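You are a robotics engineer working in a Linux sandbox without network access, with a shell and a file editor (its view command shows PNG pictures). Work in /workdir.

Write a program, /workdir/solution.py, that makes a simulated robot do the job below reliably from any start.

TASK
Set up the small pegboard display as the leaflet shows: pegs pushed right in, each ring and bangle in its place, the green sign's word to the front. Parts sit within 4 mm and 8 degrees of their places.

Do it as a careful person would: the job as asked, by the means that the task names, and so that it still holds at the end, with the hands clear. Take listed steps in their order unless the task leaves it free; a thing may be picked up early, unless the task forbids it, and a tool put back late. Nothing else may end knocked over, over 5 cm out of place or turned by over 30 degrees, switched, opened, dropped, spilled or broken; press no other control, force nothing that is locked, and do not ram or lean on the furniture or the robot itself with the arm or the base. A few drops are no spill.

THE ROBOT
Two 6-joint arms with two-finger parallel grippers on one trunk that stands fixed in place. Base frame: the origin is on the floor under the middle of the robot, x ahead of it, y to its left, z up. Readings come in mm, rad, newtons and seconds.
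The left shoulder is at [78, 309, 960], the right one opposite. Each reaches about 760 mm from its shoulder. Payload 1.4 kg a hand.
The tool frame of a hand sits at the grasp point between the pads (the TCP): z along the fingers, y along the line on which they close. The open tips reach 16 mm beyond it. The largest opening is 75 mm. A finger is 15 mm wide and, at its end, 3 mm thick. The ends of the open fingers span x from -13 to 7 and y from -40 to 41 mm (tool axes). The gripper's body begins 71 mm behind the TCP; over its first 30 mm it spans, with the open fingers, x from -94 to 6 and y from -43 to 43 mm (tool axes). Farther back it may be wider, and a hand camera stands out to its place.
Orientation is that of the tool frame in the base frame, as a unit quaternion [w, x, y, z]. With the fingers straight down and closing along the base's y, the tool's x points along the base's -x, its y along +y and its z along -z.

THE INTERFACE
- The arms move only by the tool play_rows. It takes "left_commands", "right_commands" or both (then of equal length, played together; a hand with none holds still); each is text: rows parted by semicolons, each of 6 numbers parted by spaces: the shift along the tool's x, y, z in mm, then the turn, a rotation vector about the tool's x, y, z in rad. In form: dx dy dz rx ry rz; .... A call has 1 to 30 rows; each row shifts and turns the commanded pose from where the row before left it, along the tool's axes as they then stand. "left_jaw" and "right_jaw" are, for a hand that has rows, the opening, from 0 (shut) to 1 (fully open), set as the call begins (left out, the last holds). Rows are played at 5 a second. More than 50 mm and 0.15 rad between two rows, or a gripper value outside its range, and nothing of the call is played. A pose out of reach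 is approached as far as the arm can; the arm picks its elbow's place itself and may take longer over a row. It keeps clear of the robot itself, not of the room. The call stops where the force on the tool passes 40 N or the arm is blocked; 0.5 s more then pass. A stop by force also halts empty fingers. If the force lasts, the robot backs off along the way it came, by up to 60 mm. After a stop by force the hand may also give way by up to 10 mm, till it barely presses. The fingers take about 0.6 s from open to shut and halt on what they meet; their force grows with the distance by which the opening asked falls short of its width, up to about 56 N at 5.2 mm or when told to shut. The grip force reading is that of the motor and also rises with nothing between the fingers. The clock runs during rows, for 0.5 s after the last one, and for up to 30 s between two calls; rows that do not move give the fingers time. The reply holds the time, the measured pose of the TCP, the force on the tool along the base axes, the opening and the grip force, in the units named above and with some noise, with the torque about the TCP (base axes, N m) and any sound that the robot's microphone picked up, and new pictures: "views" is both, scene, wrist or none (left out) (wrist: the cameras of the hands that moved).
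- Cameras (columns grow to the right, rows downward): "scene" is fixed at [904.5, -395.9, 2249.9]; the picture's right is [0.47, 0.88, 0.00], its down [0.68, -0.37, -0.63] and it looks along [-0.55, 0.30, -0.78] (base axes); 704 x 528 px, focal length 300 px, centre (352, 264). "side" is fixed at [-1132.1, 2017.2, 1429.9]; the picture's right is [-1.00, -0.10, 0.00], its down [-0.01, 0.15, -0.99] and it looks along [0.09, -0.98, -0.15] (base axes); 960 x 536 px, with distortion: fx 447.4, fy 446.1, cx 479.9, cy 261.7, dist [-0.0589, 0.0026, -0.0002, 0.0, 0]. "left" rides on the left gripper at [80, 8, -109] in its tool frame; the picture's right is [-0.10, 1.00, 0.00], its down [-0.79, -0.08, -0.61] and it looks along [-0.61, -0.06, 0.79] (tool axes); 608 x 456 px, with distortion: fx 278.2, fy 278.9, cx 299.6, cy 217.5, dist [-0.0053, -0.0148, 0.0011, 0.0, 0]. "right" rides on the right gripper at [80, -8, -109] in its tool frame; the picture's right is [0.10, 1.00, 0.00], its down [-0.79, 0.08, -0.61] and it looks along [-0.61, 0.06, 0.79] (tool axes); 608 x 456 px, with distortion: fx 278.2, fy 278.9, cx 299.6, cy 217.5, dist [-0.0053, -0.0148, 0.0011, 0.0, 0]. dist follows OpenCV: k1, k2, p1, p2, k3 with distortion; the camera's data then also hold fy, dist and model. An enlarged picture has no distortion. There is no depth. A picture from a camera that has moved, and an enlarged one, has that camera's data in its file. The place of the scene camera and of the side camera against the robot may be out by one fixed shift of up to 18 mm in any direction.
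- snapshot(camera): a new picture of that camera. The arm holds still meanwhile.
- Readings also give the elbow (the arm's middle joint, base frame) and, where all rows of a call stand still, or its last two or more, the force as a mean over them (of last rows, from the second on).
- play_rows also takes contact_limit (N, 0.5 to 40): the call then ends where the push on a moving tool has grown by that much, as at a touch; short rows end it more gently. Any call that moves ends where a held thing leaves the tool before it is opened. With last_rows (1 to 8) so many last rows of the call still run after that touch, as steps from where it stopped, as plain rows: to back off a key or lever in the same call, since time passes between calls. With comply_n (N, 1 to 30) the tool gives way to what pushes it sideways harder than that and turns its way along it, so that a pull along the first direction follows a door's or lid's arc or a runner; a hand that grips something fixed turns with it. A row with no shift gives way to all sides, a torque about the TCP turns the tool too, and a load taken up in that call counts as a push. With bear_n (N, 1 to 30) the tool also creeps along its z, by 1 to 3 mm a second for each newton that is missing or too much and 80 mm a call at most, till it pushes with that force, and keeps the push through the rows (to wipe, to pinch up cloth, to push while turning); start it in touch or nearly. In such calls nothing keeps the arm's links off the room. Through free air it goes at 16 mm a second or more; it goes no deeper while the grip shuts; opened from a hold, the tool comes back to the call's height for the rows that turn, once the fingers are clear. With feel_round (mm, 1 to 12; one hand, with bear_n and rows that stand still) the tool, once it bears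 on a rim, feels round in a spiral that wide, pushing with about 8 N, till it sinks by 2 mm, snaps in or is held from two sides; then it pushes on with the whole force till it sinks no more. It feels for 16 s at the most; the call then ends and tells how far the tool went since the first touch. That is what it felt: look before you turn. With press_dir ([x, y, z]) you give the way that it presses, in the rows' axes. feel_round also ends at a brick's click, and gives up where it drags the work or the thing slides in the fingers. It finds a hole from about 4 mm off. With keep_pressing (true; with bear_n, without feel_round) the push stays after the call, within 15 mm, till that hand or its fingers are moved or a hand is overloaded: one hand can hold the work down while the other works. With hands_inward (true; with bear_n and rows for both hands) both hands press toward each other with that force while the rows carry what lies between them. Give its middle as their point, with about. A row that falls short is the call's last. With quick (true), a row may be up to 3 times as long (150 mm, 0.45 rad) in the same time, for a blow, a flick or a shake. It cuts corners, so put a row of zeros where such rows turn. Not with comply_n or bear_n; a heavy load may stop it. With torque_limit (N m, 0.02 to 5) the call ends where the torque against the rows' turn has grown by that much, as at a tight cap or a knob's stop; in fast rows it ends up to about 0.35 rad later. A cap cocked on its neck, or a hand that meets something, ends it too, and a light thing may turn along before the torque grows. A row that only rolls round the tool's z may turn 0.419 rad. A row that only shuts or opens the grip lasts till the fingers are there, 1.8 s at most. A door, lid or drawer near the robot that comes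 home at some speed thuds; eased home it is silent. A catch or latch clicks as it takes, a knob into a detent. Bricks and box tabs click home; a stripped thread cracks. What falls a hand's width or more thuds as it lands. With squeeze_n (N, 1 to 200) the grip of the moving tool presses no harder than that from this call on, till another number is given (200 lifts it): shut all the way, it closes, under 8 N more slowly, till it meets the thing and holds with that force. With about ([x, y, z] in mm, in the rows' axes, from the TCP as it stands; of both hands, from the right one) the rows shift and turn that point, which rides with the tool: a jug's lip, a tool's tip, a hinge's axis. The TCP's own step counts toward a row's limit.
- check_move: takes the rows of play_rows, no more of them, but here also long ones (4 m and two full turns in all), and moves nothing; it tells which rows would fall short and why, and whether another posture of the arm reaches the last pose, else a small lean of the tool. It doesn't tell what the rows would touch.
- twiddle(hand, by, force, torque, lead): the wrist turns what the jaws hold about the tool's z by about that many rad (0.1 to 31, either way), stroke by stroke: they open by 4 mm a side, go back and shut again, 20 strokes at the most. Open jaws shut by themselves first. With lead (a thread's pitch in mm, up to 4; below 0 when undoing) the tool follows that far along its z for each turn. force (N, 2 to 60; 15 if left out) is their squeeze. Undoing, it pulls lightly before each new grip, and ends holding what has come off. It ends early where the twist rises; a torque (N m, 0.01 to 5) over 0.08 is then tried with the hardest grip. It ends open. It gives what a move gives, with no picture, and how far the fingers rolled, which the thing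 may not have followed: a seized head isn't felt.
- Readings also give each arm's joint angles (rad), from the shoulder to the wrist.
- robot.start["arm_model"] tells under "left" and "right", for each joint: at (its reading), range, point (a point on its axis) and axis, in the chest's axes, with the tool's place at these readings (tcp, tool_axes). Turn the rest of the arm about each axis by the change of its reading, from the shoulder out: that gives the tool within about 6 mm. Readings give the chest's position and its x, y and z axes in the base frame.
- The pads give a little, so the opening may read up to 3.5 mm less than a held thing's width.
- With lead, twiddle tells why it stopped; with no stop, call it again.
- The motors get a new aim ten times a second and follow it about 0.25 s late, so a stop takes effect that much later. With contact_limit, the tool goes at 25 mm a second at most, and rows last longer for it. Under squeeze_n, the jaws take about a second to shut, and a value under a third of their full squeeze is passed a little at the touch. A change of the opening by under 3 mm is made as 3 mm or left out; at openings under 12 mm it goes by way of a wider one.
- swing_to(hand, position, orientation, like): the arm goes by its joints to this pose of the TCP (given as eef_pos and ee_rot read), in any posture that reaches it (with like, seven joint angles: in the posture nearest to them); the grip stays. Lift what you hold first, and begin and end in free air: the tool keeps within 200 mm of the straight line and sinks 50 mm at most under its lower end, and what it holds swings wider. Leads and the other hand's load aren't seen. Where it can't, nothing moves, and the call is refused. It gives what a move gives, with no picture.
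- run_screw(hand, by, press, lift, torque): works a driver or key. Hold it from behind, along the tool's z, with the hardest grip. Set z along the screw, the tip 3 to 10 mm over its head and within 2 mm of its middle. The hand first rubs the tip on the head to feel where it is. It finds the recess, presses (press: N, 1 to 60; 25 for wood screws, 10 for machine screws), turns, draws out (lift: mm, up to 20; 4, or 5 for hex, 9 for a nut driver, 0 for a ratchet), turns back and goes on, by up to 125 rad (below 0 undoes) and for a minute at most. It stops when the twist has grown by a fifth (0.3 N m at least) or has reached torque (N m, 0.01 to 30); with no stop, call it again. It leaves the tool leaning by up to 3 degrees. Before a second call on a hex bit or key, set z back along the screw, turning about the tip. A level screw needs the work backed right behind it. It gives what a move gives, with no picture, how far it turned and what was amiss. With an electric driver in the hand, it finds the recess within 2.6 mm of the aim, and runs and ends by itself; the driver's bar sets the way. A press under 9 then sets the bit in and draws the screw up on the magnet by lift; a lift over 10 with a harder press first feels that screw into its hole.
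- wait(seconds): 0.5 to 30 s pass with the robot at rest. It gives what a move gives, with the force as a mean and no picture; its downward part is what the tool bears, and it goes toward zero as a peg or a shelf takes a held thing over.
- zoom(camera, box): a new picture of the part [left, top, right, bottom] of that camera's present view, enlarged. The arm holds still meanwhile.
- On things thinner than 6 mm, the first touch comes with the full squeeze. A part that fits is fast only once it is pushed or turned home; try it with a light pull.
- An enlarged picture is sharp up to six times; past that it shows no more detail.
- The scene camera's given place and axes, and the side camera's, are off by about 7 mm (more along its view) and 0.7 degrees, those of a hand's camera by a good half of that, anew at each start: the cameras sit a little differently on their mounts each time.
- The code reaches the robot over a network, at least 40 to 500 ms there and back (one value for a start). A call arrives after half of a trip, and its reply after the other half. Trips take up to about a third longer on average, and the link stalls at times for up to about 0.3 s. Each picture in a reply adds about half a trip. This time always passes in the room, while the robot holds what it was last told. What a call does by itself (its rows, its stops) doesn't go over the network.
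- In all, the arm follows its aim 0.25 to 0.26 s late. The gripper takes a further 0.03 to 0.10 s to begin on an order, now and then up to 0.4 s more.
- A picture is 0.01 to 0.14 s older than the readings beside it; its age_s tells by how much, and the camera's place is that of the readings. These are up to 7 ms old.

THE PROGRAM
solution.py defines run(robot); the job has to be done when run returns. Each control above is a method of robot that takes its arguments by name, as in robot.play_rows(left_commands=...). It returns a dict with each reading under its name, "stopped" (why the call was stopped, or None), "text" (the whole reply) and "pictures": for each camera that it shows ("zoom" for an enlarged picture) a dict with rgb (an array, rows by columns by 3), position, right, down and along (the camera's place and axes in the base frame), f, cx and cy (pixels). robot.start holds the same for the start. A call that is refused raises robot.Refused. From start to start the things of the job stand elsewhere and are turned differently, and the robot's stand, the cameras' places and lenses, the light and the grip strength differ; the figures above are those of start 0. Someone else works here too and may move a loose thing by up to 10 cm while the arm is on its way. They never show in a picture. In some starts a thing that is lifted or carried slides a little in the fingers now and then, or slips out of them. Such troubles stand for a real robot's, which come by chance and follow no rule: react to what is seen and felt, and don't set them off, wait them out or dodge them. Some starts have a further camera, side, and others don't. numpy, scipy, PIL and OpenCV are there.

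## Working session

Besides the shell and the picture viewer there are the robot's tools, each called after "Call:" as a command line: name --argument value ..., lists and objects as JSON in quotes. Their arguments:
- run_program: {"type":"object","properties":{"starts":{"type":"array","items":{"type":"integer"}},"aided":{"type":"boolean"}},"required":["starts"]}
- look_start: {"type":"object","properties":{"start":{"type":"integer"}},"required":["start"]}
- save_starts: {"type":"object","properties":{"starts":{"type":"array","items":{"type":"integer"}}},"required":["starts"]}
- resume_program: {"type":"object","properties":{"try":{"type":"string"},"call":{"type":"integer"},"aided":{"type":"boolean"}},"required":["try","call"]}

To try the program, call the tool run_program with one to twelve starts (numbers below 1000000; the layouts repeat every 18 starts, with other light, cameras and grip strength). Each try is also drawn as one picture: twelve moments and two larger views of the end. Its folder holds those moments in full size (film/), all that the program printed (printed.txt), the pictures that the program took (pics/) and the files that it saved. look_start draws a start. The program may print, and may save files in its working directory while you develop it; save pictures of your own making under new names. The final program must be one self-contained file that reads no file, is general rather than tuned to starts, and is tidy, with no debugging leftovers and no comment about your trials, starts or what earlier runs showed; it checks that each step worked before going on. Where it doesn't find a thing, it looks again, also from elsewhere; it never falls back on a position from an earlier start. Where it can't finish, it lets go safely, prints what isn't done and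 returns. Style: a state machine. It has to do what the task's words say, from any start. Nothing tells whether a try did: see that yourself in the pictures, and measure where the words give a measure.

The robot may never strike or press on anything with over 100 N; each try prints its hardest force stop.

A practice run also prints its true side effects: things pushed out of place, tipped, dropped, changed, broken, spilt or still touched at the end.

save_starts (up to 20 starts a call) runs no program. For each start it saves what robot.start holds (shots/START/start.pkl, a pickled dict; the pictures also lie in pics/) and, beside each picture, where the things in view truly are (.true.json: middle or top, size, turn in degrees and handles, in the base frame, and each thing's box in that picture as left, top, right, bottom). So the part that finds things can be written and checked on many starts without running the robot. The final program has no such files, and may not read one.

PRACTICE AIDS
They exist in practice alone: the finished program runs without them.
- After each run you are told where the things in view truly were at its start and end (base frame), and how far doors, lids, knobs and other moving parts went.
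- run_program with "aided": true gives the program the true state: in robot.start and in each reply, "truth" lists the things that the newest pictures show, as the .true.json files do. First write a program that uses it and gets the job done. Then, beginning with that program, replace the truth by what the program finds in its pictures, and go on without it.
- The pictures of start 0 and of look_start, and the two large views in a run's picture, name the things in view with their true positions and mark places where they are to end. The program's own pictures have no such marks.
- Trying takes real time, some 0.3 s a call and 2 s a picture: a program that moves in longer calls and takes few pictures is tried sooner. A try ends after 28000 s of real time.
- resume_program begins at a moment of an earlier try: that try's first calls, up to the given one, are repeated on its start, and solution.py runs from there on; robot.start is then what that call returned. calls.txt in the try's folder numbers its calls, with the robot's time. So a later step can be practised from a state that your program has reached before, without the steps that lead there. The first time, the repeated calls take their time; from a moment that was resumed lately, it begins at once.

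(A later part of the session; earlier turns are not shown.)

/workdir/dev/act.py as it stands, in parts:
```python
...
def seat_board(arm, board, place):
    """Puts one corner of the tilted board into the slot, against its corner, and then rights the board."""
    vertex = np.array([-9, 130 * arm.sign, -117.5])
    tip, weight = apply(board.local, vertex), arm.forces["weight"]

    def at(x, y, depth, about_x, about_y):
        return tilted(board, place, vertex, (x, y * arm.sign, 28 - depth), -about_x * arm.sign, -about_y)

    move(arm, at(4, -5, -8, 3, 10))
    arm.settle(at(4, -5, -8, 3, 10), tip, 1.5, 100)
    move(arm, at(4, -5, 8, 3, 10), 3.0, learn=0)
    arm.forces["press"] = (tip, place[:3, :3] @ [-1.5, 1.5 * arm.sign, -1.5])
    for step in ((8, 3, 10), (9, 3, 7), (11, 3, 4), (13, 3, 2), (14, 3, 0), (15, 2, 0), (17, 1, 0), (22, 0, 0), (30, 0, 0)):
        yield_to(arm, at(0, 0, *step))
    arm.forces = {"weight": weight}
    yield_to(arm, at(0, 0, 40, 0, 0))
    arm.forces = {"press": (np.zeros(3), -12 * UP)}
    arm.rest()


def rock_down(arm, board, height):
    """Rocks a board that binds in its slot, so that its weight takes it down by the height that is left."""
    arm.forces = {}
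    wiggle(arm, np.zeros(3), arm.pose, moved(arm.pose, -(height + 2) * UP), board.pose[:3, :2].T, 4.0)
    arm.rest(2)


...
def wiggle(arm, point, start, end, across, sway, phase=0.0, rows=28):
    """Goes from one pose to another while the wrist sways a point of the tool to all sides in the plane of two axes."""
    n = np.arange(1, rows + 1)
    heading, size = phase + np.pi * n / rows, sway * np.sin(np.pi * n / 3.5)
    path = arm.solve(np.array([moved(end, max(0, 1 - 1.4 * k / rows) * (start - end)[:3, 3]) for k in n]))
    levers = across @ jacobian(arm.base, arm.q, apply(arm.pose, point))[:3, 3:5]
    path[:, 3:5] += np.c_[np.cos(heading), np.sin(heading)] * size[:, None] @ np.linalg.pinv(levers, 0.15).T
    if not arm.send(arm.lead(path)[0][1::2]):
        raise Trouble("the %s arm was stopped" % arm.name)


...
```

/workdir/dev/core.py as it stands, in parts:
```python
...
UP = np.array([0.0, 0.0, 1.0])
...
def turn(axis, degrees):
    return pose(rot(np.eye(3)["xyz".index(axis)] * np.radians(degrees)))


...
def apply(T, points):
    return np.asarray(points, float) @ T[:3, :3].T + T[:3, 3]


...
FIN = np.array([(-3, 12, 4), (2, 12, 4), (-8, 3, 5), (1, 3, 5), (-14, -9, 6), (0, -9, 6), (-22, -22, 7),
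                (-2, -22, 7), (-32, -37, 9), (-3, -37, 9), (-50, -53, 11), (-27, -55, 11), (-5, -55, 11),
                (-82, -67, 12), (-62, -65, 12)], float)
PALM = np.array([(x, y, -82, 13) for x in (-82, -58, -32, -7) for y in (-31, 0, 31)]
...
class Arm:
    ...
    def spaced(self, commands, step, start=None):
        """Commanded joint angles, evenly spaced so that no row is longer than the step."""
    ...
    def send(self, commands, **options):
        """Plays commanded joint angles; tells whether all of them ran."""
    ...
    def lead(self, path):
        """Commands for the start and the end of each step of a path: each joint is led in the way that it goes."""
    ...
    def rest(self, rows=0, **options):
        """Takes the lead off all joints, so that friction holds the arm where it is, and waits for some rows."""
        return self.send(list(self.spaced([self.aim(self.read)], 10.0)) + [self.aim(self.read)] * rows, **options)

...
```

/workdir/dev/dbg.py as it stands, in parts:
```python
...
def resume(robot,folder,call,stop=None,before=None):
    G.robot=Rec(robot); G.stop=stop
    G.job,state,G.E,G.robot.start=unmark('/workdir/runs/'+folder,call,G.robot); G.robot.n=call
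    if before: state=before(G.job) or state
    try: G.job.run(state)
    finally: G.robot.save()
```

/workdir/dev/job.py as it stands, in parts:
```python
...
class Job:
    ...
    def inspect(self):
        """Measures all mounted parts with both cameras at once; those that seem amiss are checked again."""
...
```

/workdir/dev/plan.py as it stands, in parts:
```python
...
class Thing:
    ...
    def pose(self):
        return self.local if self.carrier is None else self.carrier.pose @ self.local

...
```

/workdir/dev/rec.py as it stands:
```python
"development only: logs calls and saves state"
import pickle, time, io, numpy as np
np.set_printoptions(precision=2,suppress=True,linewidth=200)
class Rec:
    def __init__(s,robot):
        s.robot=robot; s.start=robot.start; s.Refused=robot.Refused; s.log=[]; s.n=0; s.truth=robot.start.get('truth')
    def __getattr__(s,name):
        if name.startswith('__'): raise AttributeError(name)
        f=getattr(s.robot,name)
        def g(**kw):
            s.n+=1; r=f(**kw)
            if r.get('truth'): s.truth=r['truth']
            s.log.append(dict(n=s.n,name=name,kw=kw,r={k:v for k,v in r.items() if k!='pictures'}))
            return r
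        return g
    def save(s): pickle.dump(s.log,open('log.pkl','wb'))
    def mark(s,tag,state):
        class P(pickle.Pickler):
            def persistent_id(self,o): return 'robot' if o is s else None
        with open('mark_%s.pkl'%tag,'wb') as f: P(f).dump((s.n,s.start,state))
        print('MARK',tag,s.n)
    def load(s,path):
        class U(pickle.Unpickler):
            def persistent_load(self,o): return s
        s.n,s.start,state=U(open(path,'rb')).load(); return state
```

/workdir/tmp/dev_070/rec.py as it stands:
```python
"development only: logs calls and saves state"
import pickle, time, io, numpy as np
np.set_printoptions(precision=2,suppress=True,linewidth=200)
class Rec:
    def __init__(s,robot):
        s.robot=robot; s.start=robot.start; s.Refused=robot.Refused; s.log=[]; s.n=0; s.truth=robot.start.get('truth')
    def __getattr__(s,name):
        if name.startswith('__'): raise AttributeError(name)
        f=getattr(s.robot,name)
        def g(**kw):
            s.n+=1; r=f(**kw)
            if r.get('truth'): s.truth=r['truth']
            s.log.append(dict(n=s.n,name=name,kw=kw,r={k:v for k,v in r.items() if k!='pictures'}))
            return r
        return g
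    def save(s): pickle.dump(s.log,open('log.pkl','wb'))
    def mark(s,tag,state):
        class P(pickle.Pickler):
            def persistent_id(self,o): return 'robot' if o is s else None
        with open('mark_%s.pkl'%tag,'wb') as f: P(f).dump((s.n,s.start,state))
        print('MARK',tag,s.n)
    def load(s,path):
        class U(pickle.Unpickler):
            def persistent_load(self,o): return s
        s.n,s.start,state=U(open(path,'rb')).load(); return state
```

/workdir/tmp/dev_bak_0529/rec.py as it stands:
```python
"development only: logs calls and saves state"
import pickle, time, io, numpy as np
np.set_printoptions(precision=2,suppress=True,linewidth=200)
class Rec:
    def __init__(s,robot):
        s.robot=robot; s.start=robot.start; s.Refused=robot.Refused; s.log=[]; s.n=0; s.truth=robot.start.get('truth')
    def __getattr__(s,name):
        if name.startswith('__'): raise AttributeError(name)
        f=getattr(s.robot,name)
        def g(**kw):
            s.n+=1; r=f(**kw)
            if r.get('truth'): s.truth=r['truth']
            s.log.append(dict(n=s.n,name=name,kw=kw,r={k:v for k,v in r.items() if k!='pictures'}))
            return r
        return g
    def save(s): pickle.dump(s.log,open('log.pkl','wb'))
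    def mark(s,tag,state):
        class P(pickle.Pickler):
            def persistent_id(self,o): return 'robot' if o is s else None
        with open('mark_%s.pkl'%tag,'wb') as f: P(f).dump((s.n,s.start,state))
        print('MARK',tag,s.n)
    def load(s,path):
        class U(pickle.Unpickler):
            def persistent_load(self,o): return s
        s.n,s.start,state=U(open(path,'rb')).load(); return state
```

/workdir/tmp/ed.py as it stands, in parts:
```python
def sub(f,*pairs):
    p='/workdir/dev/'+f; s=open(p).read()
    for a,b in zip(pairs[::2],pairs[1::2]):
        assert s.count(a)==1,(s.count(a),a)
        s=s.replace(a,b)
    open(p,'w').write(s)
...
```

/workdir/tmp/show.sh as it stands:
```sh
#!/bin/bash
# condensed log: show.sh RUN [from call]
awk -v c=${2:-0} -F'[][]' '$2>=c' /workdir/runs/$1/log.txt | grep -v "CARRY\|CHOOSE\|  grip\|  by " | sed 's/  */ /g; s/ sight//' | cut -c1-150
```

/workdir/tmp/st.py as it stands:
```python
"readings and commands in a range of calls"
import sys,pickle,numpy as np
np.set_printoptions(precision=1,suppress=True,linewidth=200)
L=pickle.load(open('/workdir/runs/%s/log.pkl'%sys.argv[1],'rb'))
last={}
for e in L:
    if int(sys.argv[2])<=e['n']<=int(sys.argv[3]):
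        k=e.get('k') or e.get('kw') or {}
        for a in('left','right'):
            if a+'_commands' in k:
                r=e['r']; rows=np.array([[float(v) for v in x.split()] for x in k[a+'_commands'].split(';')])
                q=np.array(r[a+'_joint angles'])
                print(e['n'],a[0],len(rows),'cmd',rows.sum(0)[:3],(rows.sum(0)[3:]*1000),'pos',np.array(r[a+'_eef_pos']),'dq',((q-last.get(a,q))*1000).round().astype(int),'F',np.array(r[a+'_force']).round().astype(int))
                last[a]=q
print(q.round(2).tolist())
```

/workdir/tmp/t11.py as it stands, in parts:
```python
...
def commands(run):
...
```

```bash
cd /workdir; export OMP_NUM_THREADS=1 OPENBLAS_NUM_THREADS=1; bash tmp/show.sh 072_start139 150 | head -75; python tmp/st.py 072_start139 172 190
```

```text
[152] PLACE board 552s
[157] foot sup 0.98/0.99 n 245 d [-0.5 3.2 0.2] [0.2 0.2 0.7] err [ 0.6 1.6 -0.9]
[157] board held sup 0.98/0.99 n 414 d [-0.3 -0.4 -0.7] [-0.1 -0.1 -0.2] err [-0.2 0.4 0.5]
[160] foot sup 0.85/0.98 n 247 d [ 0.6 -0.2 -0. ] [ 0.1 -0.1 0.1] err [ 1.1 1.5 -0.9]
[160] board held sup 0.97/0.97 n 453 d [-0.6 -1.1 0.5] [ 0.1 -0. 0. ] err [-0.7 0.4 -0.1]
[171] settle 0.55 in 10
[185] foot sup 0.98/1.00 n 171 d [ 0.4 2.2 -0.8] [ 0.3 -0. 0.5] err [ 0.7 0.7 -0.8]
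[185] board held sup 0.95/0.97 n 434 d [0.9 1.1 0. ] [-0.1 0.5 -0.2] err [ 0.8 0.4 -0.4]
[186] TROUBLE the left arm refuses: row 1 steps farther than a row can; nothing moved ['place', 'sink_board', 'rock_down', 'wiggle', 'send']
[186] RECOVER board 634s
[193] settle 13.69 in 5
[196] PLACE board 658s
[202] foot sup 0.99/0.99 n 286 d [-12.9 4.6 0.1] [-0.1 0.1 0.3] err [-0.1 0.6 -0.7]
[202] board held sup 0.97/0.99 n 383 d [-0.5 -0.1 1.2] [ 0. -1.2 0.1] err [-0.1 0. 0.4]
[205] foot sup 0.99/0.99 n 223 d [ 0.3 0.1 -0.2] [ 0. -0. -0.] err [ 0.2 0.7 -0.9]
[205] board held sup 0.94/0.97 n 434 d [-1.5 -1.1 0.5] [ 0.1 -0.1 0. ] err [-0.1 0.2 -0.2]
[210] settle 0.58 in 5
[212] foot sup 0.83/0.99 n 222 d [ 0.3 0.1 -0.2] [0.1 0. 0.1] err [ 0.5 0.8 -1.1]
[212] board held sup 0.96/0.96 n 474 d [1.3 0.7 0.1] [ 0.1 0.1 -0.1] err [-0.5 0.5 0.4]
[217] settle 0.95 in 4
[231] foot sup 0.98/0.99 n 148 d [ 0.5 1.1 -0.7] [0.2 0.1 0.3] err [ 1. 0.5 -0.7]
[231] board held sup 0.95/0.98 n 456 d [-0.4 0.2 -0. ] [-0.1 0.5 -0. ] err [ 0.5 0.4 -0. ]
[232] TROUBLE the left arm refuses: row 1 steps farther than a row can; nothing moved ['place', 'sink_board', 'rock_down', 'wiggle', 'send']
[232] RECOVER board 726s
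[234] TROUBLE the left arm was held up ['recover', 'withdraw', 'move']
[234] RECOVER board 731s
[237] PLACE board 735s
[244] foot sup 0.96/0.98 n 243 d [-1.9 5.3 0. ] [ 0. 0. -0.7] err [ 1.2 0.9 -0.7]
[244] board held FAILED sup 0.30/0.35 n 379 d [-7. -2.7 3.9] [-0.2 -1.5 -1.4] err [-2.3 -1.6 2.1]
[244] board held sup 0.96/1.00 n 374 d [-5. -0. 5.4] [-0.2 -4.8 0.1] err [-0.1 0.1 -0.3]
[247] foot sup 0.98/0.99 n 243 d [-0.3 0.2 0. ] [-0. -0. 0.] err [ 0.9 1.1 -0.7]
[247] board held sup 0.93/0.91 n 426 d [-0.9 -1.2 -0.4] [ 0.1 -0.1 0.1] err [0.2 0.1 0.6]
[250] settle 1.25 in 3
[252] foot sup 0.85/0.99 n 243 d [-0.4 0.5 0.2] [0.1 0.1 0. ] err [ 0.6 1.6 -0.5]
[252] board held sup 0.95/0.96 n 435 d [ 0.6 0.8 -0.5] [ 0.1 -0. 0. ] err [-0.7 0.3 0.7]
[255] settle 1.49 in 2
[269] foot sup 0.98/0.99 n 161 d [-0.7 2.3 -0.6] [0.2 0. 0.4] err [ 0.1 1.3 -0.6]
[269] board held sup 0.95/0.97 n 442 d [ 1.3 0.6 -0.1] [-0.1 0.9 -0.2] err [-0.2 1.2 0.3]
[270] TROUBLE the left arm refuses: row 1 steps farther than a row can; nothing moved ['place', 'sink_board', 'rock_down', 'wiggle', 'send']
[270] RECOVER board 805s
[277] settle 15.65 in 5
[280] PLACE board 825s
[286] foot FAILED sup 0.35/0.39 n 288 d [-10.1 15.4 0.1] [-0.1 0. -1.4] err [15.3 9.9 -0.5]
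[286] foot sup 0.94/0.94 n 273 d [-24.9 5.1 0. ] [-0.2 0.1 -1.3] err [ 0.3 -0.1 -0.5]
[286] board held sup 0.94/0.99 n 363 d [-2.5 -0. 3.2] [ 0. -2.2 0.1] err [ 0.6 -0.1 -0.3]
[289] foot sup 0.99/0.99 n 210 d [ 0.1 0.1 -0.1] [ 0. -0. -0.] err [ 0.4 -0.1 -0.6]
[289] board held sup 0.96/0.98 n 423 d [-1.7 -0.7 0.1] [ 0. -0.2 0.1] err [ 0.4 -0.8 0.2]
[294] settle 7.68 in 5
[296] foot sup 0.98/0.99 n 211 d [-0.3 0.1 0.1] [ 0. -0. 0.] err [ 0.2 0. -0.6]
[296] board held sup 0.88/0.98 n 463 d [ 0.7 0.6 -0.6] [-0. 0. -0.] err [-0.2 -0.7 -0.4]
[300] settle 7.41 in 4
[302] foot sup 1.00/1.00 n 210 d [0.2 0.1 0.1] [ 0. -0. -0.] err [ 0.3 0.1 -0.5]
[302] board held sup 0.87/0.97 n 461 d [ 0.1 -0.1 0.1] [0.1 0. 0. ] err [ 0.3 0.2 -0.2]
[307] settle 0.68 in 5
[316] settle 0.81 in 8
[330] foot sup 0.99/0.99 n 159 d [-0.5 1.6 -0.5] [0.2 0.1 0.2] err [-0. 0.3 -0.5]
[330] board held sup 0.95/0.99 n 481 d [ 1.1 0.4 -0.2] [-0.1 0.7 -0.1] err [ 0. 0.5 -0.4]
[334] CHECK board 914s
[336] foot sup 0.99/0.99 n 158 d [ 0.2 0.1 -0.3] [ 0. -0. 0.] err [ 0.2 0.4 -0.8]
[336] board sup 0.84/0.99 n 478 d [-1.1 0.1 0.8] [ 0. -0.2 -0.1] err [ 0.1 -0.1 0.5]
[336] misfit 0.5 mm 0.2 deg [-0.4 -0.21 -0. ]
[336] PICK peg 916s
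[336] TROUBLE no hand can take the peg ['pick']
[336] RECOVER peg 920s
[336] SEARCH peg 920s
[346] PICK peg 940s
[346] TROUBLE no hand can take the peg ['pick']
[346] RECOVER peg 944s
[346] SEARCH peg 944s
[355] PICK peg 963s
[355] TROUBLE no hand can take the peg ['pick']
[355] RECOVER peg 967s
[355] SEARCH peg 967s
[364] PICK peg 986s
[364] TROUBLE no hand can take the peg ['pick']
172 l 12 cmd [15.3 -4.6 14.8] [-2.  -2.  -1.1] pos [ 518.7   82.9 1004.4] dq [0 0 0 0 0 0 0] F [2 0 0]
173 l 13 cmd [ 29.5 -25.   -7.4] [  68.    95.9 -104.7] pos [509.6  87.  998.3] dq [ -4 -18   0  30  12  -2  12] F [ 6 -2  1]
174 l 6 cmd [2.  9.6 0.5] [ 41.7   2.4 -42.4] pos [514.4  92.7 998.3] dq [-30  30   0 -49  47 -47   0] F [-3  1 -5]
175 l 6 cmd [2.7 9.6 1. ] [ 41.5   2.1 -43. ] pos [524.3  99.3 997.2] dq [-36  54   0 -81  61 -54   6] F [-3  0 -4]
176 l 2 cmd [2.2 6.4 1. ] [ 27.6   1.2 -29. ] pos [531.2 104.4 993. ] dq [-25  47   0 -61  46 -42   1] F [-5  0 -7]
177 l 2 cmd [1.4 6.5 0.4] [ 27.4   1.  -29.2] pos [536.  108.3 989.8] dq [-19  39   0 -47  38 -28   2] F [-7  0 -8]
178 l 2 cmd [0.2 0.2 4.9] [-0.5 18.2 -1.4] pos [537.4 105.4 987.2] dq [  5  24   0 -33  26   2   0] F [-5  1 -6]
179 l 2 cmd [0.9 0.2 5.5] [-0.5 18.3 -1.4] pos [538.5 102.9 985.7] dq [  7  12   0 -21  16   9   0] F [-5  1 -5]
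180 l 6 cmd [3.2 0.4 7.6] [-0.4 18.4 -1.5] pos [539.6 102.  984.3] dq [  4  14   0 -21  18   7  -2] F [-8  3 -5]
181 l 6 cmd [6.1 0.4 5.5] [ 0.2  0.3 -0.2] pos [539.6 101.7 984.1] dq [ 2  0  0  2 -2  0  0] F [-1  2  2]
182 l 11 cmd [-22.2  18.9   2.5] [-62.  -91.  117.7] pos [542.1  99.4 982.6] dq [  3  -2   0  17 -33   3  -1] F [-2  2  3]
183 l 15 cmd [104.9 -39.1  18.6] [ 133.   335.9 -231.5] pos [538.8 101.  976.9] dq [ 0  2  0  7 10  5  1] F [-4  0  9]
184 r 3 cmd [ 0.5 -0.5  0.6] [ 0.1  0.9 -1.1] pos [489.7 -29.7 886.1] dq [0 0 0 0 0 0 0] F [ 0 -1  1]
187 l 13 cmd [-70.8  16.1 -26.8] [ -75.8 -217.8  127.8] pos [541.  100.4 980.9] dq [ -2  -3   0  -1 -10  -5   0] F [1 1 1]
188 l 3 cmd [-24.2   5.5 -10.7] [-3.7 15.3 28.4] pos [545.4  97.2 985.8] dq [  13   63    0 -144  132   24  -26] F [-8  2 -8]
189 l 7 cmd [-17.3   2.5 -15.5] [-32.5 -39.8  26.2] pos [544.5  99.2 988.1] dq [  0   0   0 -13  23   9  -5] F [ 2 -1 -7]
190 l 7 cmd [-4.7  0.1 -1. ] [  7.4 -10.7   7.6] pos [542.3 100.3 989.2] dq [  0   0   0 -11  21   4  -5] F [ -6   1 -10]
[0.28, 0.56, 0.0, 1.2, 0.75, 1.06, -0.61]
```

```bash
cd /workdir; export OMP_NUM_THREADS=1 OPENBLAS_NUM_THREADS=1; cat tmp/tru.py; python tmp/tru.py 072_start139 pegboard 160 330; python tmp/tru.py 072_start139 foot 160 330
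```

```text
"true offsets of all mounted things in the board's frame"
import sys,pickle; sys.path.insert(0,'/workdir/dev')
from job import *
np.set_printoptions(precision=1,suppress=True,linewidth=200)
def places():
    d={'display peg':[peg_place(h) for h in PEG_HOLES],'ring shelf':[SHELF_PLACE],'ring cone':[SHELF_PLACE@r for r in RECESSES],
       'wide band ring':[SHELF_PLACE@r@RING_PLACE for r in RECESSES],'resin bangle':[bangle_place(c) for c in BANGLE_HOLES],'header sign':[SIGN_PLACE]}
    return {k:np.array([T[:3,3] for T in v]) for k,v in d.items()}
def offsets(truth):
    f=[t for t in truth if t['name']=='display foot']; b=[t for t in truth if t['name']=='small pegboard']
    if not f or not b: return []
    B=pose(p=b[0]['centre'])@turn('z',(f[0]['yaw']+180)%180-90)
    out=[]
    for t in truth:
        if t['name'] in places() and 'centre' in t:
            p=apply(inv(B),t['centre']); d=p-places()[t['name']]; k=np.linalg.norm(d,axis=1).argmin()
            if np.linalg.norm(d[k])<15: out.append((t['name'],k,d[k]))
    return out
if __name__=='__main__':
    for e in pickle.load(open('/workdir/runs/%s/log.pkl'%sys.argv[1],'rb')):
        if e['r'].get('truth') and int(sys.argv[3])<=e['n']<=int(sys.argv[4]):
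            o=[x for x in offsets(e['r']['truth']) if sys.argv[2] in x[0]]
            if o: print(e['n'],*['%d%s'%(k,d) for _,k,d in o])
```

```bash
cd /workdir/tmp; export OMP_NUM_THREADS=1 OPENBLAS_NUM_THREADS=1; cat > bf.py <<'EOF'
"true board pose relative to the foot at all pictures of a range"
import sys,pickle; sys.path.insert(0,'/workdir/dev')
from job import *
np.set_printoptions(precision=1,suppress=True,linewidth=200)
def rel(run,c0=0,c1=10**6):
    for e in pickle.load(open('/workdir/runs/%s/log.pkl'%run,'rb')):
        T=e['r'].get('truth')
        if T and c0<=e['n']<=c1 and e['name'] in('zoom','snapshot'):
            f=[t for t in T if t['name']=='display foot']; b=[t for t in T if t['name']=='small pegboard']
            if f and b:
                f,b=f[0],b[0]; yaw=(f['yaw']+180)%180-90; F=pose(p=f['centre'])@turn('z',yaw)
                yield e['n'],np.r_[f['centre'][:2],yaw],apply(inv(F@SEAT),b['centre']),b['tilt'],(b['yaw']-f['yaw']+90)%180-90
if __name__=='__main__':
    for r in rel(sys.argv[1],int(sys.argv[2]),int(sys.argv[3])): print(*r)
EOF
python bf.py 072_start139 150 340
for r in ../runs/07[012]_*; do n=$(awk -F'[][]' '/CHECK board/{print $2; exit}' $r/log.txt); [ -n "$n" ] && python - <<EOF
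from bf import *
r=list(rel('$(basename $r)',$n-40,$n+4))
print('$(basename $r)','before',r[-3][1],'held',r[-2][1]-r[-3][1],r[-2][2:],'let go',r[-1][1]-r[-3][1],r[-1][2])
EOF
done
```

```text
152 [539.  93.  31.] [ 80.9 259.1  54.5] 0 59.0
157 [539.  93.  31.] [-25.9  -2.2  54.5] 1 0.0
160 [539.  93.  31.] [-2.1 -1.4 38.5] 0 0.0
185 [530.  95.  32.] [ 1.2  0.  10.5] 1 0.0
196 [517. 100.  33.] [-0.7 -1.3 27.5] 4 0.0
202 [518. 100.  33.] [-18.8 -18.2  68.5] 3 0.0
205 [518. 100.  33.] [-5.1 -4.4 51.5] 1 0.0
212 [518. 100.  33.] [ 1.2 -0.2 35.5] 1 1.0
231 [509. 100.  34.] [ 1.2 -0.3  6.5] 1 0.0
237 [510. 102.  33.] [ 1.2 -0.2  6.5] 1 0.0
244 [507. 105.  33.] [-24.7 -17.9  62.5] 6 1.0
247 [507. 105.  33.] [-4.4 -1.3 44.5] 1 0.0
252 [507. 105.  33.] [ 1.2 -0.2 36.5] 0 0.0
269 [498. 106.  35.] [ 1.7  0.3 11.5] 1 0.0
280 [473. 113.  34.] [ 0.3 -7.  29.5] 4 0.0
286 [473. 113.  34.] [ -8.7 -31.1  65.5] 4 1.0
289 [473. 113.  34.] [-3.8 -4.2 47.5] 1 0.0
296 [473. 113.  34.] [ 1.2 -0.3 45.5] 1 0.0
302 [473. 113.  34.] [ 1.4 -1.7 44.5] 1 0.0
330 [467. 115.  34.] [0.3 0.2 0.5] 1 0.0
336 [467. 115.  34.] [-0.5  0.8 -0.5] 0 0.0
340 [467. 115.  34.] [-0.5  0.8 -0.5] 0 0.0
070_start121 before [556.  95.  39.] held [-9.  0.  1.] (array([1. , 0.1, 0.5]), 1, 0.0) let go [-9.  0.  1.] [-0.4 -0.   0.5]
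070_start122 before [554.  53.  33.] held [-8.  1.  0.] (array([ 0.6, -1. ,  0.5]), 1, 0.0) let go [-8.  1.  0.] [-0.2 -0.5  0.5]
070_start123 before [547.   7.  15.] held [-8.  3.  1.] (array([-0. , -0.3,  0.5]), 0, 0.0) let go [-8.  3.  1.] [-0.  -0.3  0.5]
070_start124 before [609. 132.  29.] held [-7.  1.  1.] (array([ 0.7, -0.5,  0.5]), 1, 0.0) let go [-7.  1.  1.] [-0.7 -0.9  0.5]
070_start125 before [571.  23.  32.] held [-8.  1.  1.] (array([0.3, 0.4, 0.5]), 1, 0.0) let go [-8.  1.  1.] [-1.   0.1  0.5]
070_start126 before [553.  85.  37.] held [-10.   2.   1.] (array([1. , 0.4, 0.5]), 1, 0.0) let go [-10.   2.   1.] [ 0.3 -0.4  0.5]
070_start127 before [508.  87.  17.] held [-7.  3.  1.] (array([ 0.9, -0.9,  0.5]), 1, 0.0) let go [-7.  3.  1.] [-0.  -0.6 -0.5]
070_start128 before [510. -25.  23.] held [-7.  2.  1.] (array([0.7, 0.4, 0.5]), 1, 0.0) let go [-7.  2.  1.] [-0.6 -0.1  0.5]
071_start129 before [597. 155.  28.] held [-6.  2.  1.] (array([1.2, 0.5, 0.5]), 1, 0.0) let go [-6.  2.  1.] [-0.2  0.1 -0.5]
071_start130 before [556. -29.  24.] held [-7.  1.  1.] (array([ 0.3, -0.7,  0.5]), 1, 0.0) let go [-7.  1.  1.] [-0.6 -0.2  0.5]
071_start131 before [543.  15.  16.] held [-10.   4.   2.] (array([ 0.9, -0.9,  0.5]), 1, 0.0) let go [-10.   4.   2.] [-0.  -0.6  0.5]
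071_start132 before [478.  86.  17.] held [-8.  1.  2.] (array([ 0.9, -1. ,  0.5]), 0, 0.0) let go [-8.  1.  2.] [-0.  -0.7  0.5]
071_start133 before [501. -52.  21.] held [-6.  2.  1.] (array([ 0.3, -0.2,  0.5]), 0, 0.0) let go [-6.  2.  1.] [ 0.3 -0.2  0.5]
071_start134 before [521.  90.  29.] held [-9.  2.  2.] (array([ 0.7, -0.7,  0.5]), 1, 0.0) let go [-9.  2.  2.] [-0.7 -1.   0.5]
072_start135 before [516. -19.  13.] held [-7.  5.  1.] (array([-0.2, -1. ,  0.5]), 0, 0.0) let go [-8.  5.  1.] [-0.2 -1.   0.5]
072_start136 before [ 551. -199.  -41.] held [-6.  1. -1.] (array([0.3, 1. , 0.5]), 1, 0.0) let go [-6.  1. -1.] [-0.4  0.3 -0.5]
072_start137 before [486.   6.  14.] held [-12.   9.   0.] (array([ 0.7, -1.2,  0.5]), 1, 0.0) let go [-12.   9.   0.] [-0.2 -1.   0.5]
072_start138 before [544.  84.  32.] held [-8.  1.  1.] (array([ 1.2, -0.2,  0.5]), 1, 0.0) let go [-8.  1.  1.] [-0.2 -0.5  0.5]
072_start139 before [473. 113.  34.] held [-6.  2.  0.] (array([0.3, 0.2, 0.5]), 1, 0.0) let go [-6.  2.  0.] [-0.5  0.8 -0.5]
072_start140 before [554.  71.  33.] held [-8.  0.  1.] (array([0.3, 0.2, 0.5]), 1, 0.0) let go [-8.  0.  1.] [-0.5  0.8  0.5]
072_start141 before [549.   4.  15.] held [-11.   6.   0.] (array([1.2, 0.6, 0.5]), 1, 0.0) let go [-11.   6.   0.] [0.3 0.8 0.5]
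072_start142 before [619. 119.  29.] held [-7.  1.  1.] (array([1.2, 0.3, 0.5]), 1, 0.0) let go [-7.  1.  1.] [-0.2 -0.   0.5]
```

```bash
cd /workdir/tmp; export OMP_NUM_THREADS=1 OPENBLAS_NUM_THREADS=1; cat > e1.py <<'EOF'
from ed import *
sub('core.py','''(-2, -22, 7), (-32, -37, 9), (-3, -37, 9), (-50, -53, 11), (-27, -55, 11), (-5, -55, 11),
                (-82, -67, 12), (-62, -65, 12)], float)''','''(-2, -22, 7), (-33, -30, 9), (-3, -37, 9), (-48, -42, 10), (-27, -55, 11), (-5, -55, 11),
                (-82, -67, 12), (-65, -55, 12)], float)''')
sub('act.py','''    if not arm.send(arm.lead(path)[0][1::2]):
''','''    commands = arm.lead(path)[0][1::2]
    if not arm.send(np.vstack([arm.spaced(commands[:1], 30.0), commands[1:]])):
''',
'''    arm.forces = {}
    wiggle(''','''    arm.forces = {}
    arm.rest()
    wiggle(''')
EOF
cat ed.py; python e1.py; cd ..; bash tmp/res.sh 072_start139 152 'j.step is j.steps[1] or j.troubles[j.step]>=2'; cat solution.py; cat tmp/fin.py; python tmp/fin.py 072
```

```text
def sub(f,*pairs):
    p='/workdir/dev/'+f; s=open(p).read()
    for a,b in zip(pairs[::2],pairs[1::2]):
        assert s.count(a)==1,(s.count(a),a)
        s=s.replace(a,b)
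    open(p,'w').write(s)
def cut(f,a,b,new):
    p='/workdir/dev/'+f; s=open(p).read(); i=s.index(a); j=s.index(b,i+1) if b else len(s)
    open(p,'w').write(s[:i]+new+s[j:])
import sys; sys.path.insert(0,'/workdir/dev')
from dbg import *
def before(j):
    pass
def run(robot):
    resume(robot,'072_start139',152,lambda j,s: j.step is j.steps[1] or j.troubles[j.step]>=2,before)
"last true offsets of all mounted things in the board's frame"
from tru import *
import glob
for f in sorted(glob.glob('/workdir/runs/%s*'%sys.argv[1])):
    last={}
    for e in pickle.load(open(f+'/log.pkl','rb')):
        truth=e['r'].get('truth')
        if not truth: continue
        ft=[t for t in truth if t['name']=='display foot']; b=[t for t in truth if t['name']=='small pegboard']
        if ft and b: yaw=ft[0]['yaw']; B=pose(p=b[0]['centre'])@turn('z',(yaw+180)%180-90)
        elif not last: continue
        for t in truth:
            if t['name'] in places() and 'centre' in t:
                p=apply(inv(B),t['centre']); d=p-places()[t['name']]; k=np.linalg.norm(d,axis=1).argmin()
                if np.linalg.norm(d[k])<15: last[t['name'],k]=(d[k],t.get('tilt'),(t['yaw']-yaw+90)%180-90,e['n'])
    print(f.split('/')[-1],len(last),' '.join('%s%d:%.1f/%s'%(n.split()[-1][:3],k,np.linalg.norm(d),('%d'%y if n.split()[-1] in('bangle','sign') else '')+('t%s'%t if 'peg' not in n and 'bang' not in n else '')) for (n,k),(d,t,y,c) in sorted(last.items())))
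072_start135 14 peg0:2.7/ peg1:1.7/ peg2:1.5/ peg3:3.0/ peg4:4.3/ peg5:4.2/ ban0:2.9/-4 ban1:1.7/0 ban3:1.8/-1 con0:2.9/t3 con1:2.8/t3 she0:2.6/t3 rin0:2.9/t2 rin1:2.8/t2
072_start136 9 peg0:2.7/ peg1:2.7/ peg2:1.9/ peg3:1.8/ peg4:1.8/ peg5:1.8/ con0:3.4/t3 con1:2.9/t3 she0:3.8/t3
072_start137 14 peg0:2.7/ peg1:2.6/ peg2:1.5/ peg3:2.2/ peg4:2.1/ peg5:4.1/ ban0:2.9/6 ban1:2.1/21 ban3:2.6/5 con0:4.4/t4 con1:3.6/t4 she0:3.3/t4 rin0:4.9/t4 rin1:3.6/t3
072_start138 16 peg0:5.1/ peg1:2.9/ peg2:2.1/ peg3:1.8/ peg4:2.5/ peg5:3.0/ sig0:2.0/0t1 ban0:1.7/-1 ban1:2.3/30 ban2:2.1/14 ban3:1.7/1 con0:5.9/t4 con1:6.0/t4 she0:3.7/t4 rin0:6.5/t5 rin1:6.0/t3
072_start139 0 
072_start140 15 peg0:2.9/ peg1:2.6/ peg2:1.9/ peg3:2.9/ peg4:2.5/ peg5:2.6/ ban0:1.7/3 ban1:2.2/3 ban2:2.9/10 ban3:1.6/5 con0:4.1/t4 con1:3.2/t4 she0:3.1/t4 rin0:5.0/t3 rin1:3.2/t1
072_start141 15 peg0:2.8/ peg1:2.6/ peg2:1.5/ peg3:2.0/ peg4:2.2/ peg5:1.9/ ban0:2.4/-5 ban1:2.4/29 ban2:2.1/6 ban3:1.7/1 con0:5.2/t4 con1:4.5/t4 she0:3.3/t4 rin0:5.2/t2 rin1:5.8/t3
072_start142 15 peg0:2.6/ peg1:2.5/ peg2:1.6/ peg3:3.2/ peg4:2.0/ peg5:3.1/ ban0:1.7/-2 ban1:2.3/-8 ban2:2.6/6 ban3:1.6/4 con0:3.0/t4 con1:3.7/t4 she0:3.2/t4 rin0:3.1/t5 rin1:3.7/t2
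```

Call:
resume_program --try "072_start139" --call 152 --aided true

```text
start 139: the program ran to its end; ended at 377 s after 43 calls; force stops 0; side effects: none; picture: runs/073_start139/film.png
truly, at the start (base frame, mm): display foot middle [545.0, 76.0, 757.0], turned -91.0 degrees; small pegboard middle [481.0, 362.0, 865.0], turned 0.0 degrees; display peg middle [341.0, 158.0, 759.0], turned -88.0 degrees; display peg middle [342.0, 120.0, 759.0], turned -88.0 degrees; display peg middle [343.0, 84.0, 759.0], turned -88.0 degrees; display peg middle [344.0, 48.0, 759.0], turned -88.0 degrees; display peg middle [345.0, 12.0, 759.0], turned -88.0 degrees; display peg middle [347.0, -24.0, 759.0], turned -88.0 degrees; ring shelf middle [388.0, 247.0, 748.0], turned 15.0 degrees; ring cone middle [648.0, 47.0, 764.0], turned -37.0 degrees; wide band ring middle [639.0, -96.0, 744.0], turned -88.0 degrees; ring cone middle [642.0, -184.0, 764.0], turned -177.0 degrees; wide band ring middle [639.0, -243.0, 744.0], turned -92.0 degrees; resin bangle middle [466.0, -233.0, 748.0], turned -92.0 degrees; resin bangle middle [348.0, -148.0, 748.0], turned -90.0 degrees; resin bangle middle [344.0, -248.0, 748.0], turned -87.0 degrees
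truly, at the end (base frame, mm): display foot middle [529.0, 94.0, 757.0], turned -58.0 degrees; small pegboard middle [536.0, 99.0, 864.0], turned -58.0 degrees; display peg middle [341.0, 158.0, 759.0], turned -88.0 degrees; display peg middle [342.0, 120.0, 759.0], turned -88.0 degrees; display peg middle [343.0, 84.0, 759.0], turned -88.0 degrees; display peg middle [344.0, 48.0, 759.0], turned -88.0 degrees; display peg middle [345.0, 12.0, 759.0], turned -88.0 degrees; display peg middle [347.0, -24.0, 759.0], turned -88.0 degrees; ring shelf middle [388.0, 247.0, 748.0], turned 15.0 degrees; ring cone middle [425.0, -5.0, 764.0], turned -112.0 degrees; wide band ring middle [639.0, -96.0, 744.0], turned -88.0 degrees; ring cone middle [642.0, -184.0, 764.0], turned -177.0 degrees; resin bangle middle [466.0, -233.0, 748.0], turned -92.0 degrees; resin bangle middle [348.0, -148.0, 748.0], turned -90.0 degrees; resin bangle middle [344.0, -248.0, 748.0], turned -87.0 degrees; resin bangle middle [477.0, -131.0, 748.0], turned -84.0 degrees
```

```bash
cd /workdir; export OMP_NUM_THREADS=1 OPENBLAS_NUM_THREADS=1; bash tmp/show.sh 073_start139 170; python tmp/st.py 073_start139 180 192; cd tmp; python bf.py 073_start139 150 340
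```

```text
[175] settle 1.36 in 7
[189] foot sup 0.99/0.99 n 181 d [ 2. -0.2 -0.8] [0.3 0. 0.3] err [ 1.7 1. -0.8]
[189] board held sup 0.96/0.97 n 472 d [-0.2 0.1 1.3] [-0.1 0. 0. ] err [0.6 0.5 0. ]
[193] CHECK board 248s
[195] foot sup 0.99/0.99 n 179 d [ 0.1 0.2 -0.3] [ 0.1 -0. 0.1] err [ 1.8 1.2 -1. ]
[195] board sup 0.93/0.96 n 474 d [-1.5 0.2 0.9] [-0.3 -0. -0.4] err [ 0.3 0. -0.6]
[195] misfit 0.3 mm 0.2 deg [-0.24 -0.18 -0.13]
180 l 2 cmd [2.1 6.4 1. ] [ 27.6   1.2 -29.1] pos [528.7 103.8 991.2] dq [0 0 0 0 0 0 0] F [-7  1 -7]
181 l 2 cmd [1.2 6.5 0.3] [ 27.5   0.9 -29.3] pos [533.5 107.6 988.7] dq [-19  33   0 -44  35 -30   4] F [-5  0 -7]
182 l 2 cmd [0.1 0.2 4.8] [-0.5 18.2 -1.4] pos [535.4 104.3 985.4] dq [  5  28   0 -36  28   4   0] F [-10   2  -8]
183 l 2 cmd [0.9 0.3 5.5] [-0.5 18.3 -1.4] pos [536.3 103.1 985.2] dq [  5  15   0 -28  28   7  -4] F [ 0  2 -4]
184 l 6 cmd [3.2 0.4 7.6] [-0.4 18.4 -1.5] pos [537.2 102.7 984.5] dq [  2  11   0 -21  17   5   0] F [-8  3 -3]
185 l 6 cmd [6.1 0.4 5.5] [ 0.2  0.3 -0.2] pos [537.3 101.6 984.2] dq [ 2  2  0  0 -1  3  0] F [-1  2  3]
186 l 11 cmd [-22.2  18.9   2.5] [-62.  -90.9 118.3] pos [541.6  97.4 981.1] dq [  5  -2   0  31 -63   0   0] F [4 0 1]
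187 l 15 cmd [106.1 -39.6  20.4] [ 131.3  330.7 -229.9] pos [537.1 100.2 968.6] dq [ 2  5  0 21  7 14 -3] F [ 0 -1  9]
188 r 3 cmd [ 0.7 -0.5  0.4] [0.3 0.6 0.5] pos [490.4 -30.4 887.2] dq [0 0 0 0 0 0 0] F [-1  0  1]
190 l 11 cmd [-65.5  16.9 -23. ] [ -77.8 -204.8  129.2] pos [538.7  99.  970.8] dq [  0  -2   0   2 -12  -3  -2] F [-5  1 -2]
191 l 6 cmd [-3.   0.6 -0.2] [ -3.  -11.2   7.2] pos [537.4  99.3 970.2] dq [ 1 -1  0  0  5  0  0] F [1 0 0]
192 l 7 cmd [-26.9  -1.3 -24.9] [ 1.  -2.3  7.6] pos [532.6 100.4 994.8] dq [   0    0    0 -110  139   -2   -2] F [-5  1 -3]
[0.27, 0.5, 0.0, 1.29, 0.7, 1.03, -0.58]
157 [539.  93.  31.] [-25.1  -2.7  56.5] 1 0.0
160 [539.  93.  31.] [-2.9 -0.9 38.5] 0 0.0
167 [539.  93.  31.] [ 3.4 -0.  38.5] 1 1.0
189 [529.  94.  32.] [1.2 0.  1.5] 1 0.0
195 [529.  94.  32.] [0.3 0.5 0.5] 0 0.0
```

```bash
cd /workdir; cat > solution.py <<'EOF'
import sys; sys.path.insert(0,'/workdir/dev')
from dbg import *
import inspect
src=inspect.getsource(act.seat_board).replace('-12 * UP','-1 * UP')
exec(src,act.__dict__); job.seat_board=act.seat_board
def run(robot):
    resume(robot,'072_start139',152,lambda j,s: j.step is j.steps[1] or j.troubles[j.step]>=2)
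EOF
```

```text
(no output)
```

Call:
resume_program --try "072_start139" --call 152 --aided true

```text
start 139: the program ran to its end; ended at 365 s after 35 calls; force stops 0; side effects: none; picture: runs/074_start139/film.png
truly, at the start (base frame, mm): display foot middle [545.0, 76.0, 757.0], turned -91.0 degrees; small pegboard middle [481.0, 362.0, 865.0], turned 0.0 degrees; display peg middle [341.0, 158.0, 759.0], turned -88.0 degrees; display peg middle [342.0, 120.0, 759.0], turned -88.0 degrees; display peg middle [343.0, 84.0, 759.0], turned -88.0 degrees; display peg middle [344.0, 48.0, 759.0], turned -88.0 degrees; display peg middle [345.0, 12.0, 759.0], turned -88.0 degrees; display peg middle [347.0, -24.0, 759.0], turned -88.0 degrees; ring shelf middle [388.0, 247.0, 748.0], turned 15.0 degrees; ring cone middle [648.0, 47.0, 764.0], turned -37.0 degrees; wide band ring middle [639.0, -96.0, 744.0], turned -88.0 degrees; ring cone middle [642.0, -184.0, 764.0], turned -177.0 degrees; wide band ring middle [639.0, -243.0, 744.0], turned -92.0 degrees; resin bangle middle [466.0, -233.0, 748.0], turned -92.0 degrees; resin bangle middle [348.0, -148.0, 748.0], turned -90.0 degrees; resin bangle middle [344.0, -248.0, 748.0], turned -87.0 degrees
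truly, at the end (base frame, mm): display foot middle [530.0, 94.0, 757.0], turned -58.0 degrees; small pegboard middle [537.0, 99.0, 864.0], turned -58.0 degrees; display peg middle [341.0, 158.0, 759.0], turned -88.0 degrees; display peg middle [342.0, 120.0, 759.0], turned -88.0 degrees; display peg middle [343.0, 84.0, 759.0], turned -88.0 degrees; display peg middle [344.0, 48.0, 759.0], turned -88.0 degrees; display peg middle [345.0, 12.0, 759.0], turned -88.0 degrees; display peg middle [347.0, -24.0, 759.0], turned -88.0 degrees; ring shelf middle [388.0, 247.0, 748.0], turned 15.0 degrees; ring cone middle [425.0, -5.0, 764.0], turned -112.0 degrees; wide band ring middle [639.0, -96.0, 744.0], turned -88.0 degrees; ring cone middle [642.0, -184.0, 764.0], turned -177.0 degrees; resin bangle middle [466.0, -233.0, 748.0], turned -92.0 degrees; resin bangle middle [348.0, -148.0, 748.0], turned -90.0 degrees; resin bangle middle [344.0, -248.0, 748.0], turned -87.0 degrees; resin bangle middle [477.0, -131.0, 748.0], turned -84.0 degrees
```

```bash
cd /workdir; export OMP_NUM_THREADS=1 OPENBLAS_NUM_THREADS=1; bash tmp/show.sh 074_start139 170; python tmp/st.py 074_start139 180 199; cd tmp; python bf.py 074_start139 150 340
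```

```text
[181] foot sup 0.99/0.99 n 176 d [-0. 1.7 -0.8] [0.3 0. 0.4] err [ 1.5 1.1 -0.8]
[181] board held sup 0.95/0.96 n 480 d [ 0.9 -0.1 0.1] [ 0. 0.5 -0.1] err [ 0.5 0.3 -0.3]
[185] CHECK board 83s
[187] foot sup 0.99/0.99 n 182 d [ 0.4 0. -0.1] [ 0.1 -0.1 0. ] err [ 1.9 1.1 -1. ]
[187] board sup 0.93/0.97 n 476 d [-1.4 -0.2 0.8] [-0.3 -0.1 -0.4] err [ 0.4 -0.5 -0.6]
[187] misfit 0.4 mm 0.2 deg [-0.38 -0.16 -0.09]
180 r 3 cmd [ 0.5 -0.1  0.4] [-0.   1.1  0.3] pos [490.  -30.2 887.3] dq [0 0 0 0 0 0 0] F [0 0 1]
182 l 1 cmd [-2.7  0.9 -0.9] [ -5.2 -12.5   7.7] pos [540.2  98.8 971.4] dq [0 0 0 0 0 0 0] F [3 0 2]
183 l 6 cmd [0. 0. 0.] [-0.4 -0.7  0.4] pos [539.2  98.8 970. ] dq [0 0 0 3 2 0 0] F [3 0 2]
184 l 7 cmd [-27.3  -0.3 -25.3] [-5.5  0.4  8.1] pos [534.1 100.  994.5] dq [   1   -2    0 -111  143    3   -2] F [-4  0 -4]
185 l 7 cmd [ -1.1 -16.5 -24.9] [ 0.8 -8.9  1.9] pos [ 515.8  106.1 1014.5] dq [ -1 -94   0  66  12   2  -1] F [ 5 -1  2]
186 r 3 cmd [ 0.2 -0.1  0.1] [-0.2 -0.1  0.2] pos [490.1 -30.4 887.1] dq [ 0  0  0  2 -2  0  0] F [1 1 1]
[0.36, 0.59, 0.0, 1.67, 0.17, 0.98, 0.18]
157 [539.  93.  31.] [-25.1  -2.7  55.5] 1 0.0
160 [539.  93.  31.] [-2.9 -0.9 39.5] 0 0.0
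164 [539.  93.  31.] [ 1.7  1.  38.5] 1 0.0
181 [530.  94.  32.] [1.2 0.  0.5] 1 0.0
187 [530.  94.  32.] [0.3 0.5 0.5] 0 0.0
```

```bash
cd /workdir; cat > solution.py <<'EOF'
import sys; sys.path.insert(0,'/workdir/dev')
from dbg import *
import inspect
src=inspect.getsource(act.seat_board).replace('-12 * UP','-1 * UP').replace('at(0, 0, 40, 0, 0)','at(6, 0, 14, 0, -3)').replace(', (22, 0, 0), (30, 0, 0)','')
exec(src,act.__dict__); job.seat_board=act.seat_board
def run(robot):
    resume(robot,'072_start139',152,lambda j,s: j.step is j.steps[1] or j.troubles[j.step]>=2)
EOF
```

```text
(no output)
```

Call:
resume_program --try "072_start139" --call 152 --aided true

```text
start 139: the program ran to its end; ended at 483 s after 101 calls; force stops 0; side effects: none; picture: runs/075_start139/film.png
truly, at the start (base frame, mm): display foot middle [545.0, 76.0, 757.0], turned -91.0 degrees; small pegboard middle [481.0, 362.0, 865.0], turned 0.0 degrees; display peg middle [341.0, 158.0, 759.0], turned -88.0 degrees; display peg middle [342.0, 120.0, 759.0], turned -88.0 degrees; display peg middle [343.0, 84.0, 759.0], turned -88.0 degrees; display peg middle [344.0, 48.0, 759.0], turned -88.0 degrees; display peg middle [345.0, 12.0, 759.0], turned -88.0 degrees; display peg middle [347.0, -24.0, 759.0], turned -88.0 degrees; ring shelf middle [388.0, 247.0, 748.0], turned 15.0 degrees; ring cone middle [648.0, 47.0, 764.0], turned -37.0 degrees; wide band ring middle [639.0, -96.0, 744.0], turned -88.0 degrees; ring cone middle [642.0, -184.0, 764.0], turned -177.0 degrees; wide band ring middle [639.0, -243.0, 744.0], turned -92.0 degrees; resin bangle middle [466.0, -233.0, 748.0], turned -92.0 degrees; resin bangle middle [348.0, -148.0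, 748.0], turned -90.0 degrees; resin bangle middle [344.0, -248.0, 748.0], turned -87.0 degrees
truly, at the end (base frame, mm): display foot middle [523.0, 96.0, 757.0], turned -58.0 degrees; small pegboard middle [529.0, 101.0, 863.0], turned -58.0 degrees; display peg middle [341.0, 158.0, 759.0], turned -88.0 degrees; display peg middle [342.0, 120.0, 759.0], turned -88.0 degrees; display peg middle [343.0, 84.0, 759.0], turned -88.0 degrees; display peg middle [344.0, 48.0, 759.0], turned -88.0 degrees; display peg middle [345.0, 12.0, 759.0], turned -88.0 degrees; display peg middle [347.0, -24.0, 759.0], turned -88.0 degrees; ring shelf middle [388.0, 248.0, 748.0], turned 16.0 degrees; ring cone middle [425.0, -5.0, 764.0], turned -112.0 degrees; ring cone middle [642.0, -184.0, 764.0], turned -177.0 degrees; resin bangle middle [466.0, -233.0, 748.0], turned -92.0 degrees; resin bangle middle [348.0, -148.0, 748.0], turned -90.0 degrees; resin bangle middle [344.0, -248.0, 748.0], turned -87.0 degrees; resin bangle middle [477.0, -131.0, 748.0], turned -84.0 degrees; header sign middle [552.0, 278.0, 762.0], turned -2.0 degrees
place: the board has not gone into the slot
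```

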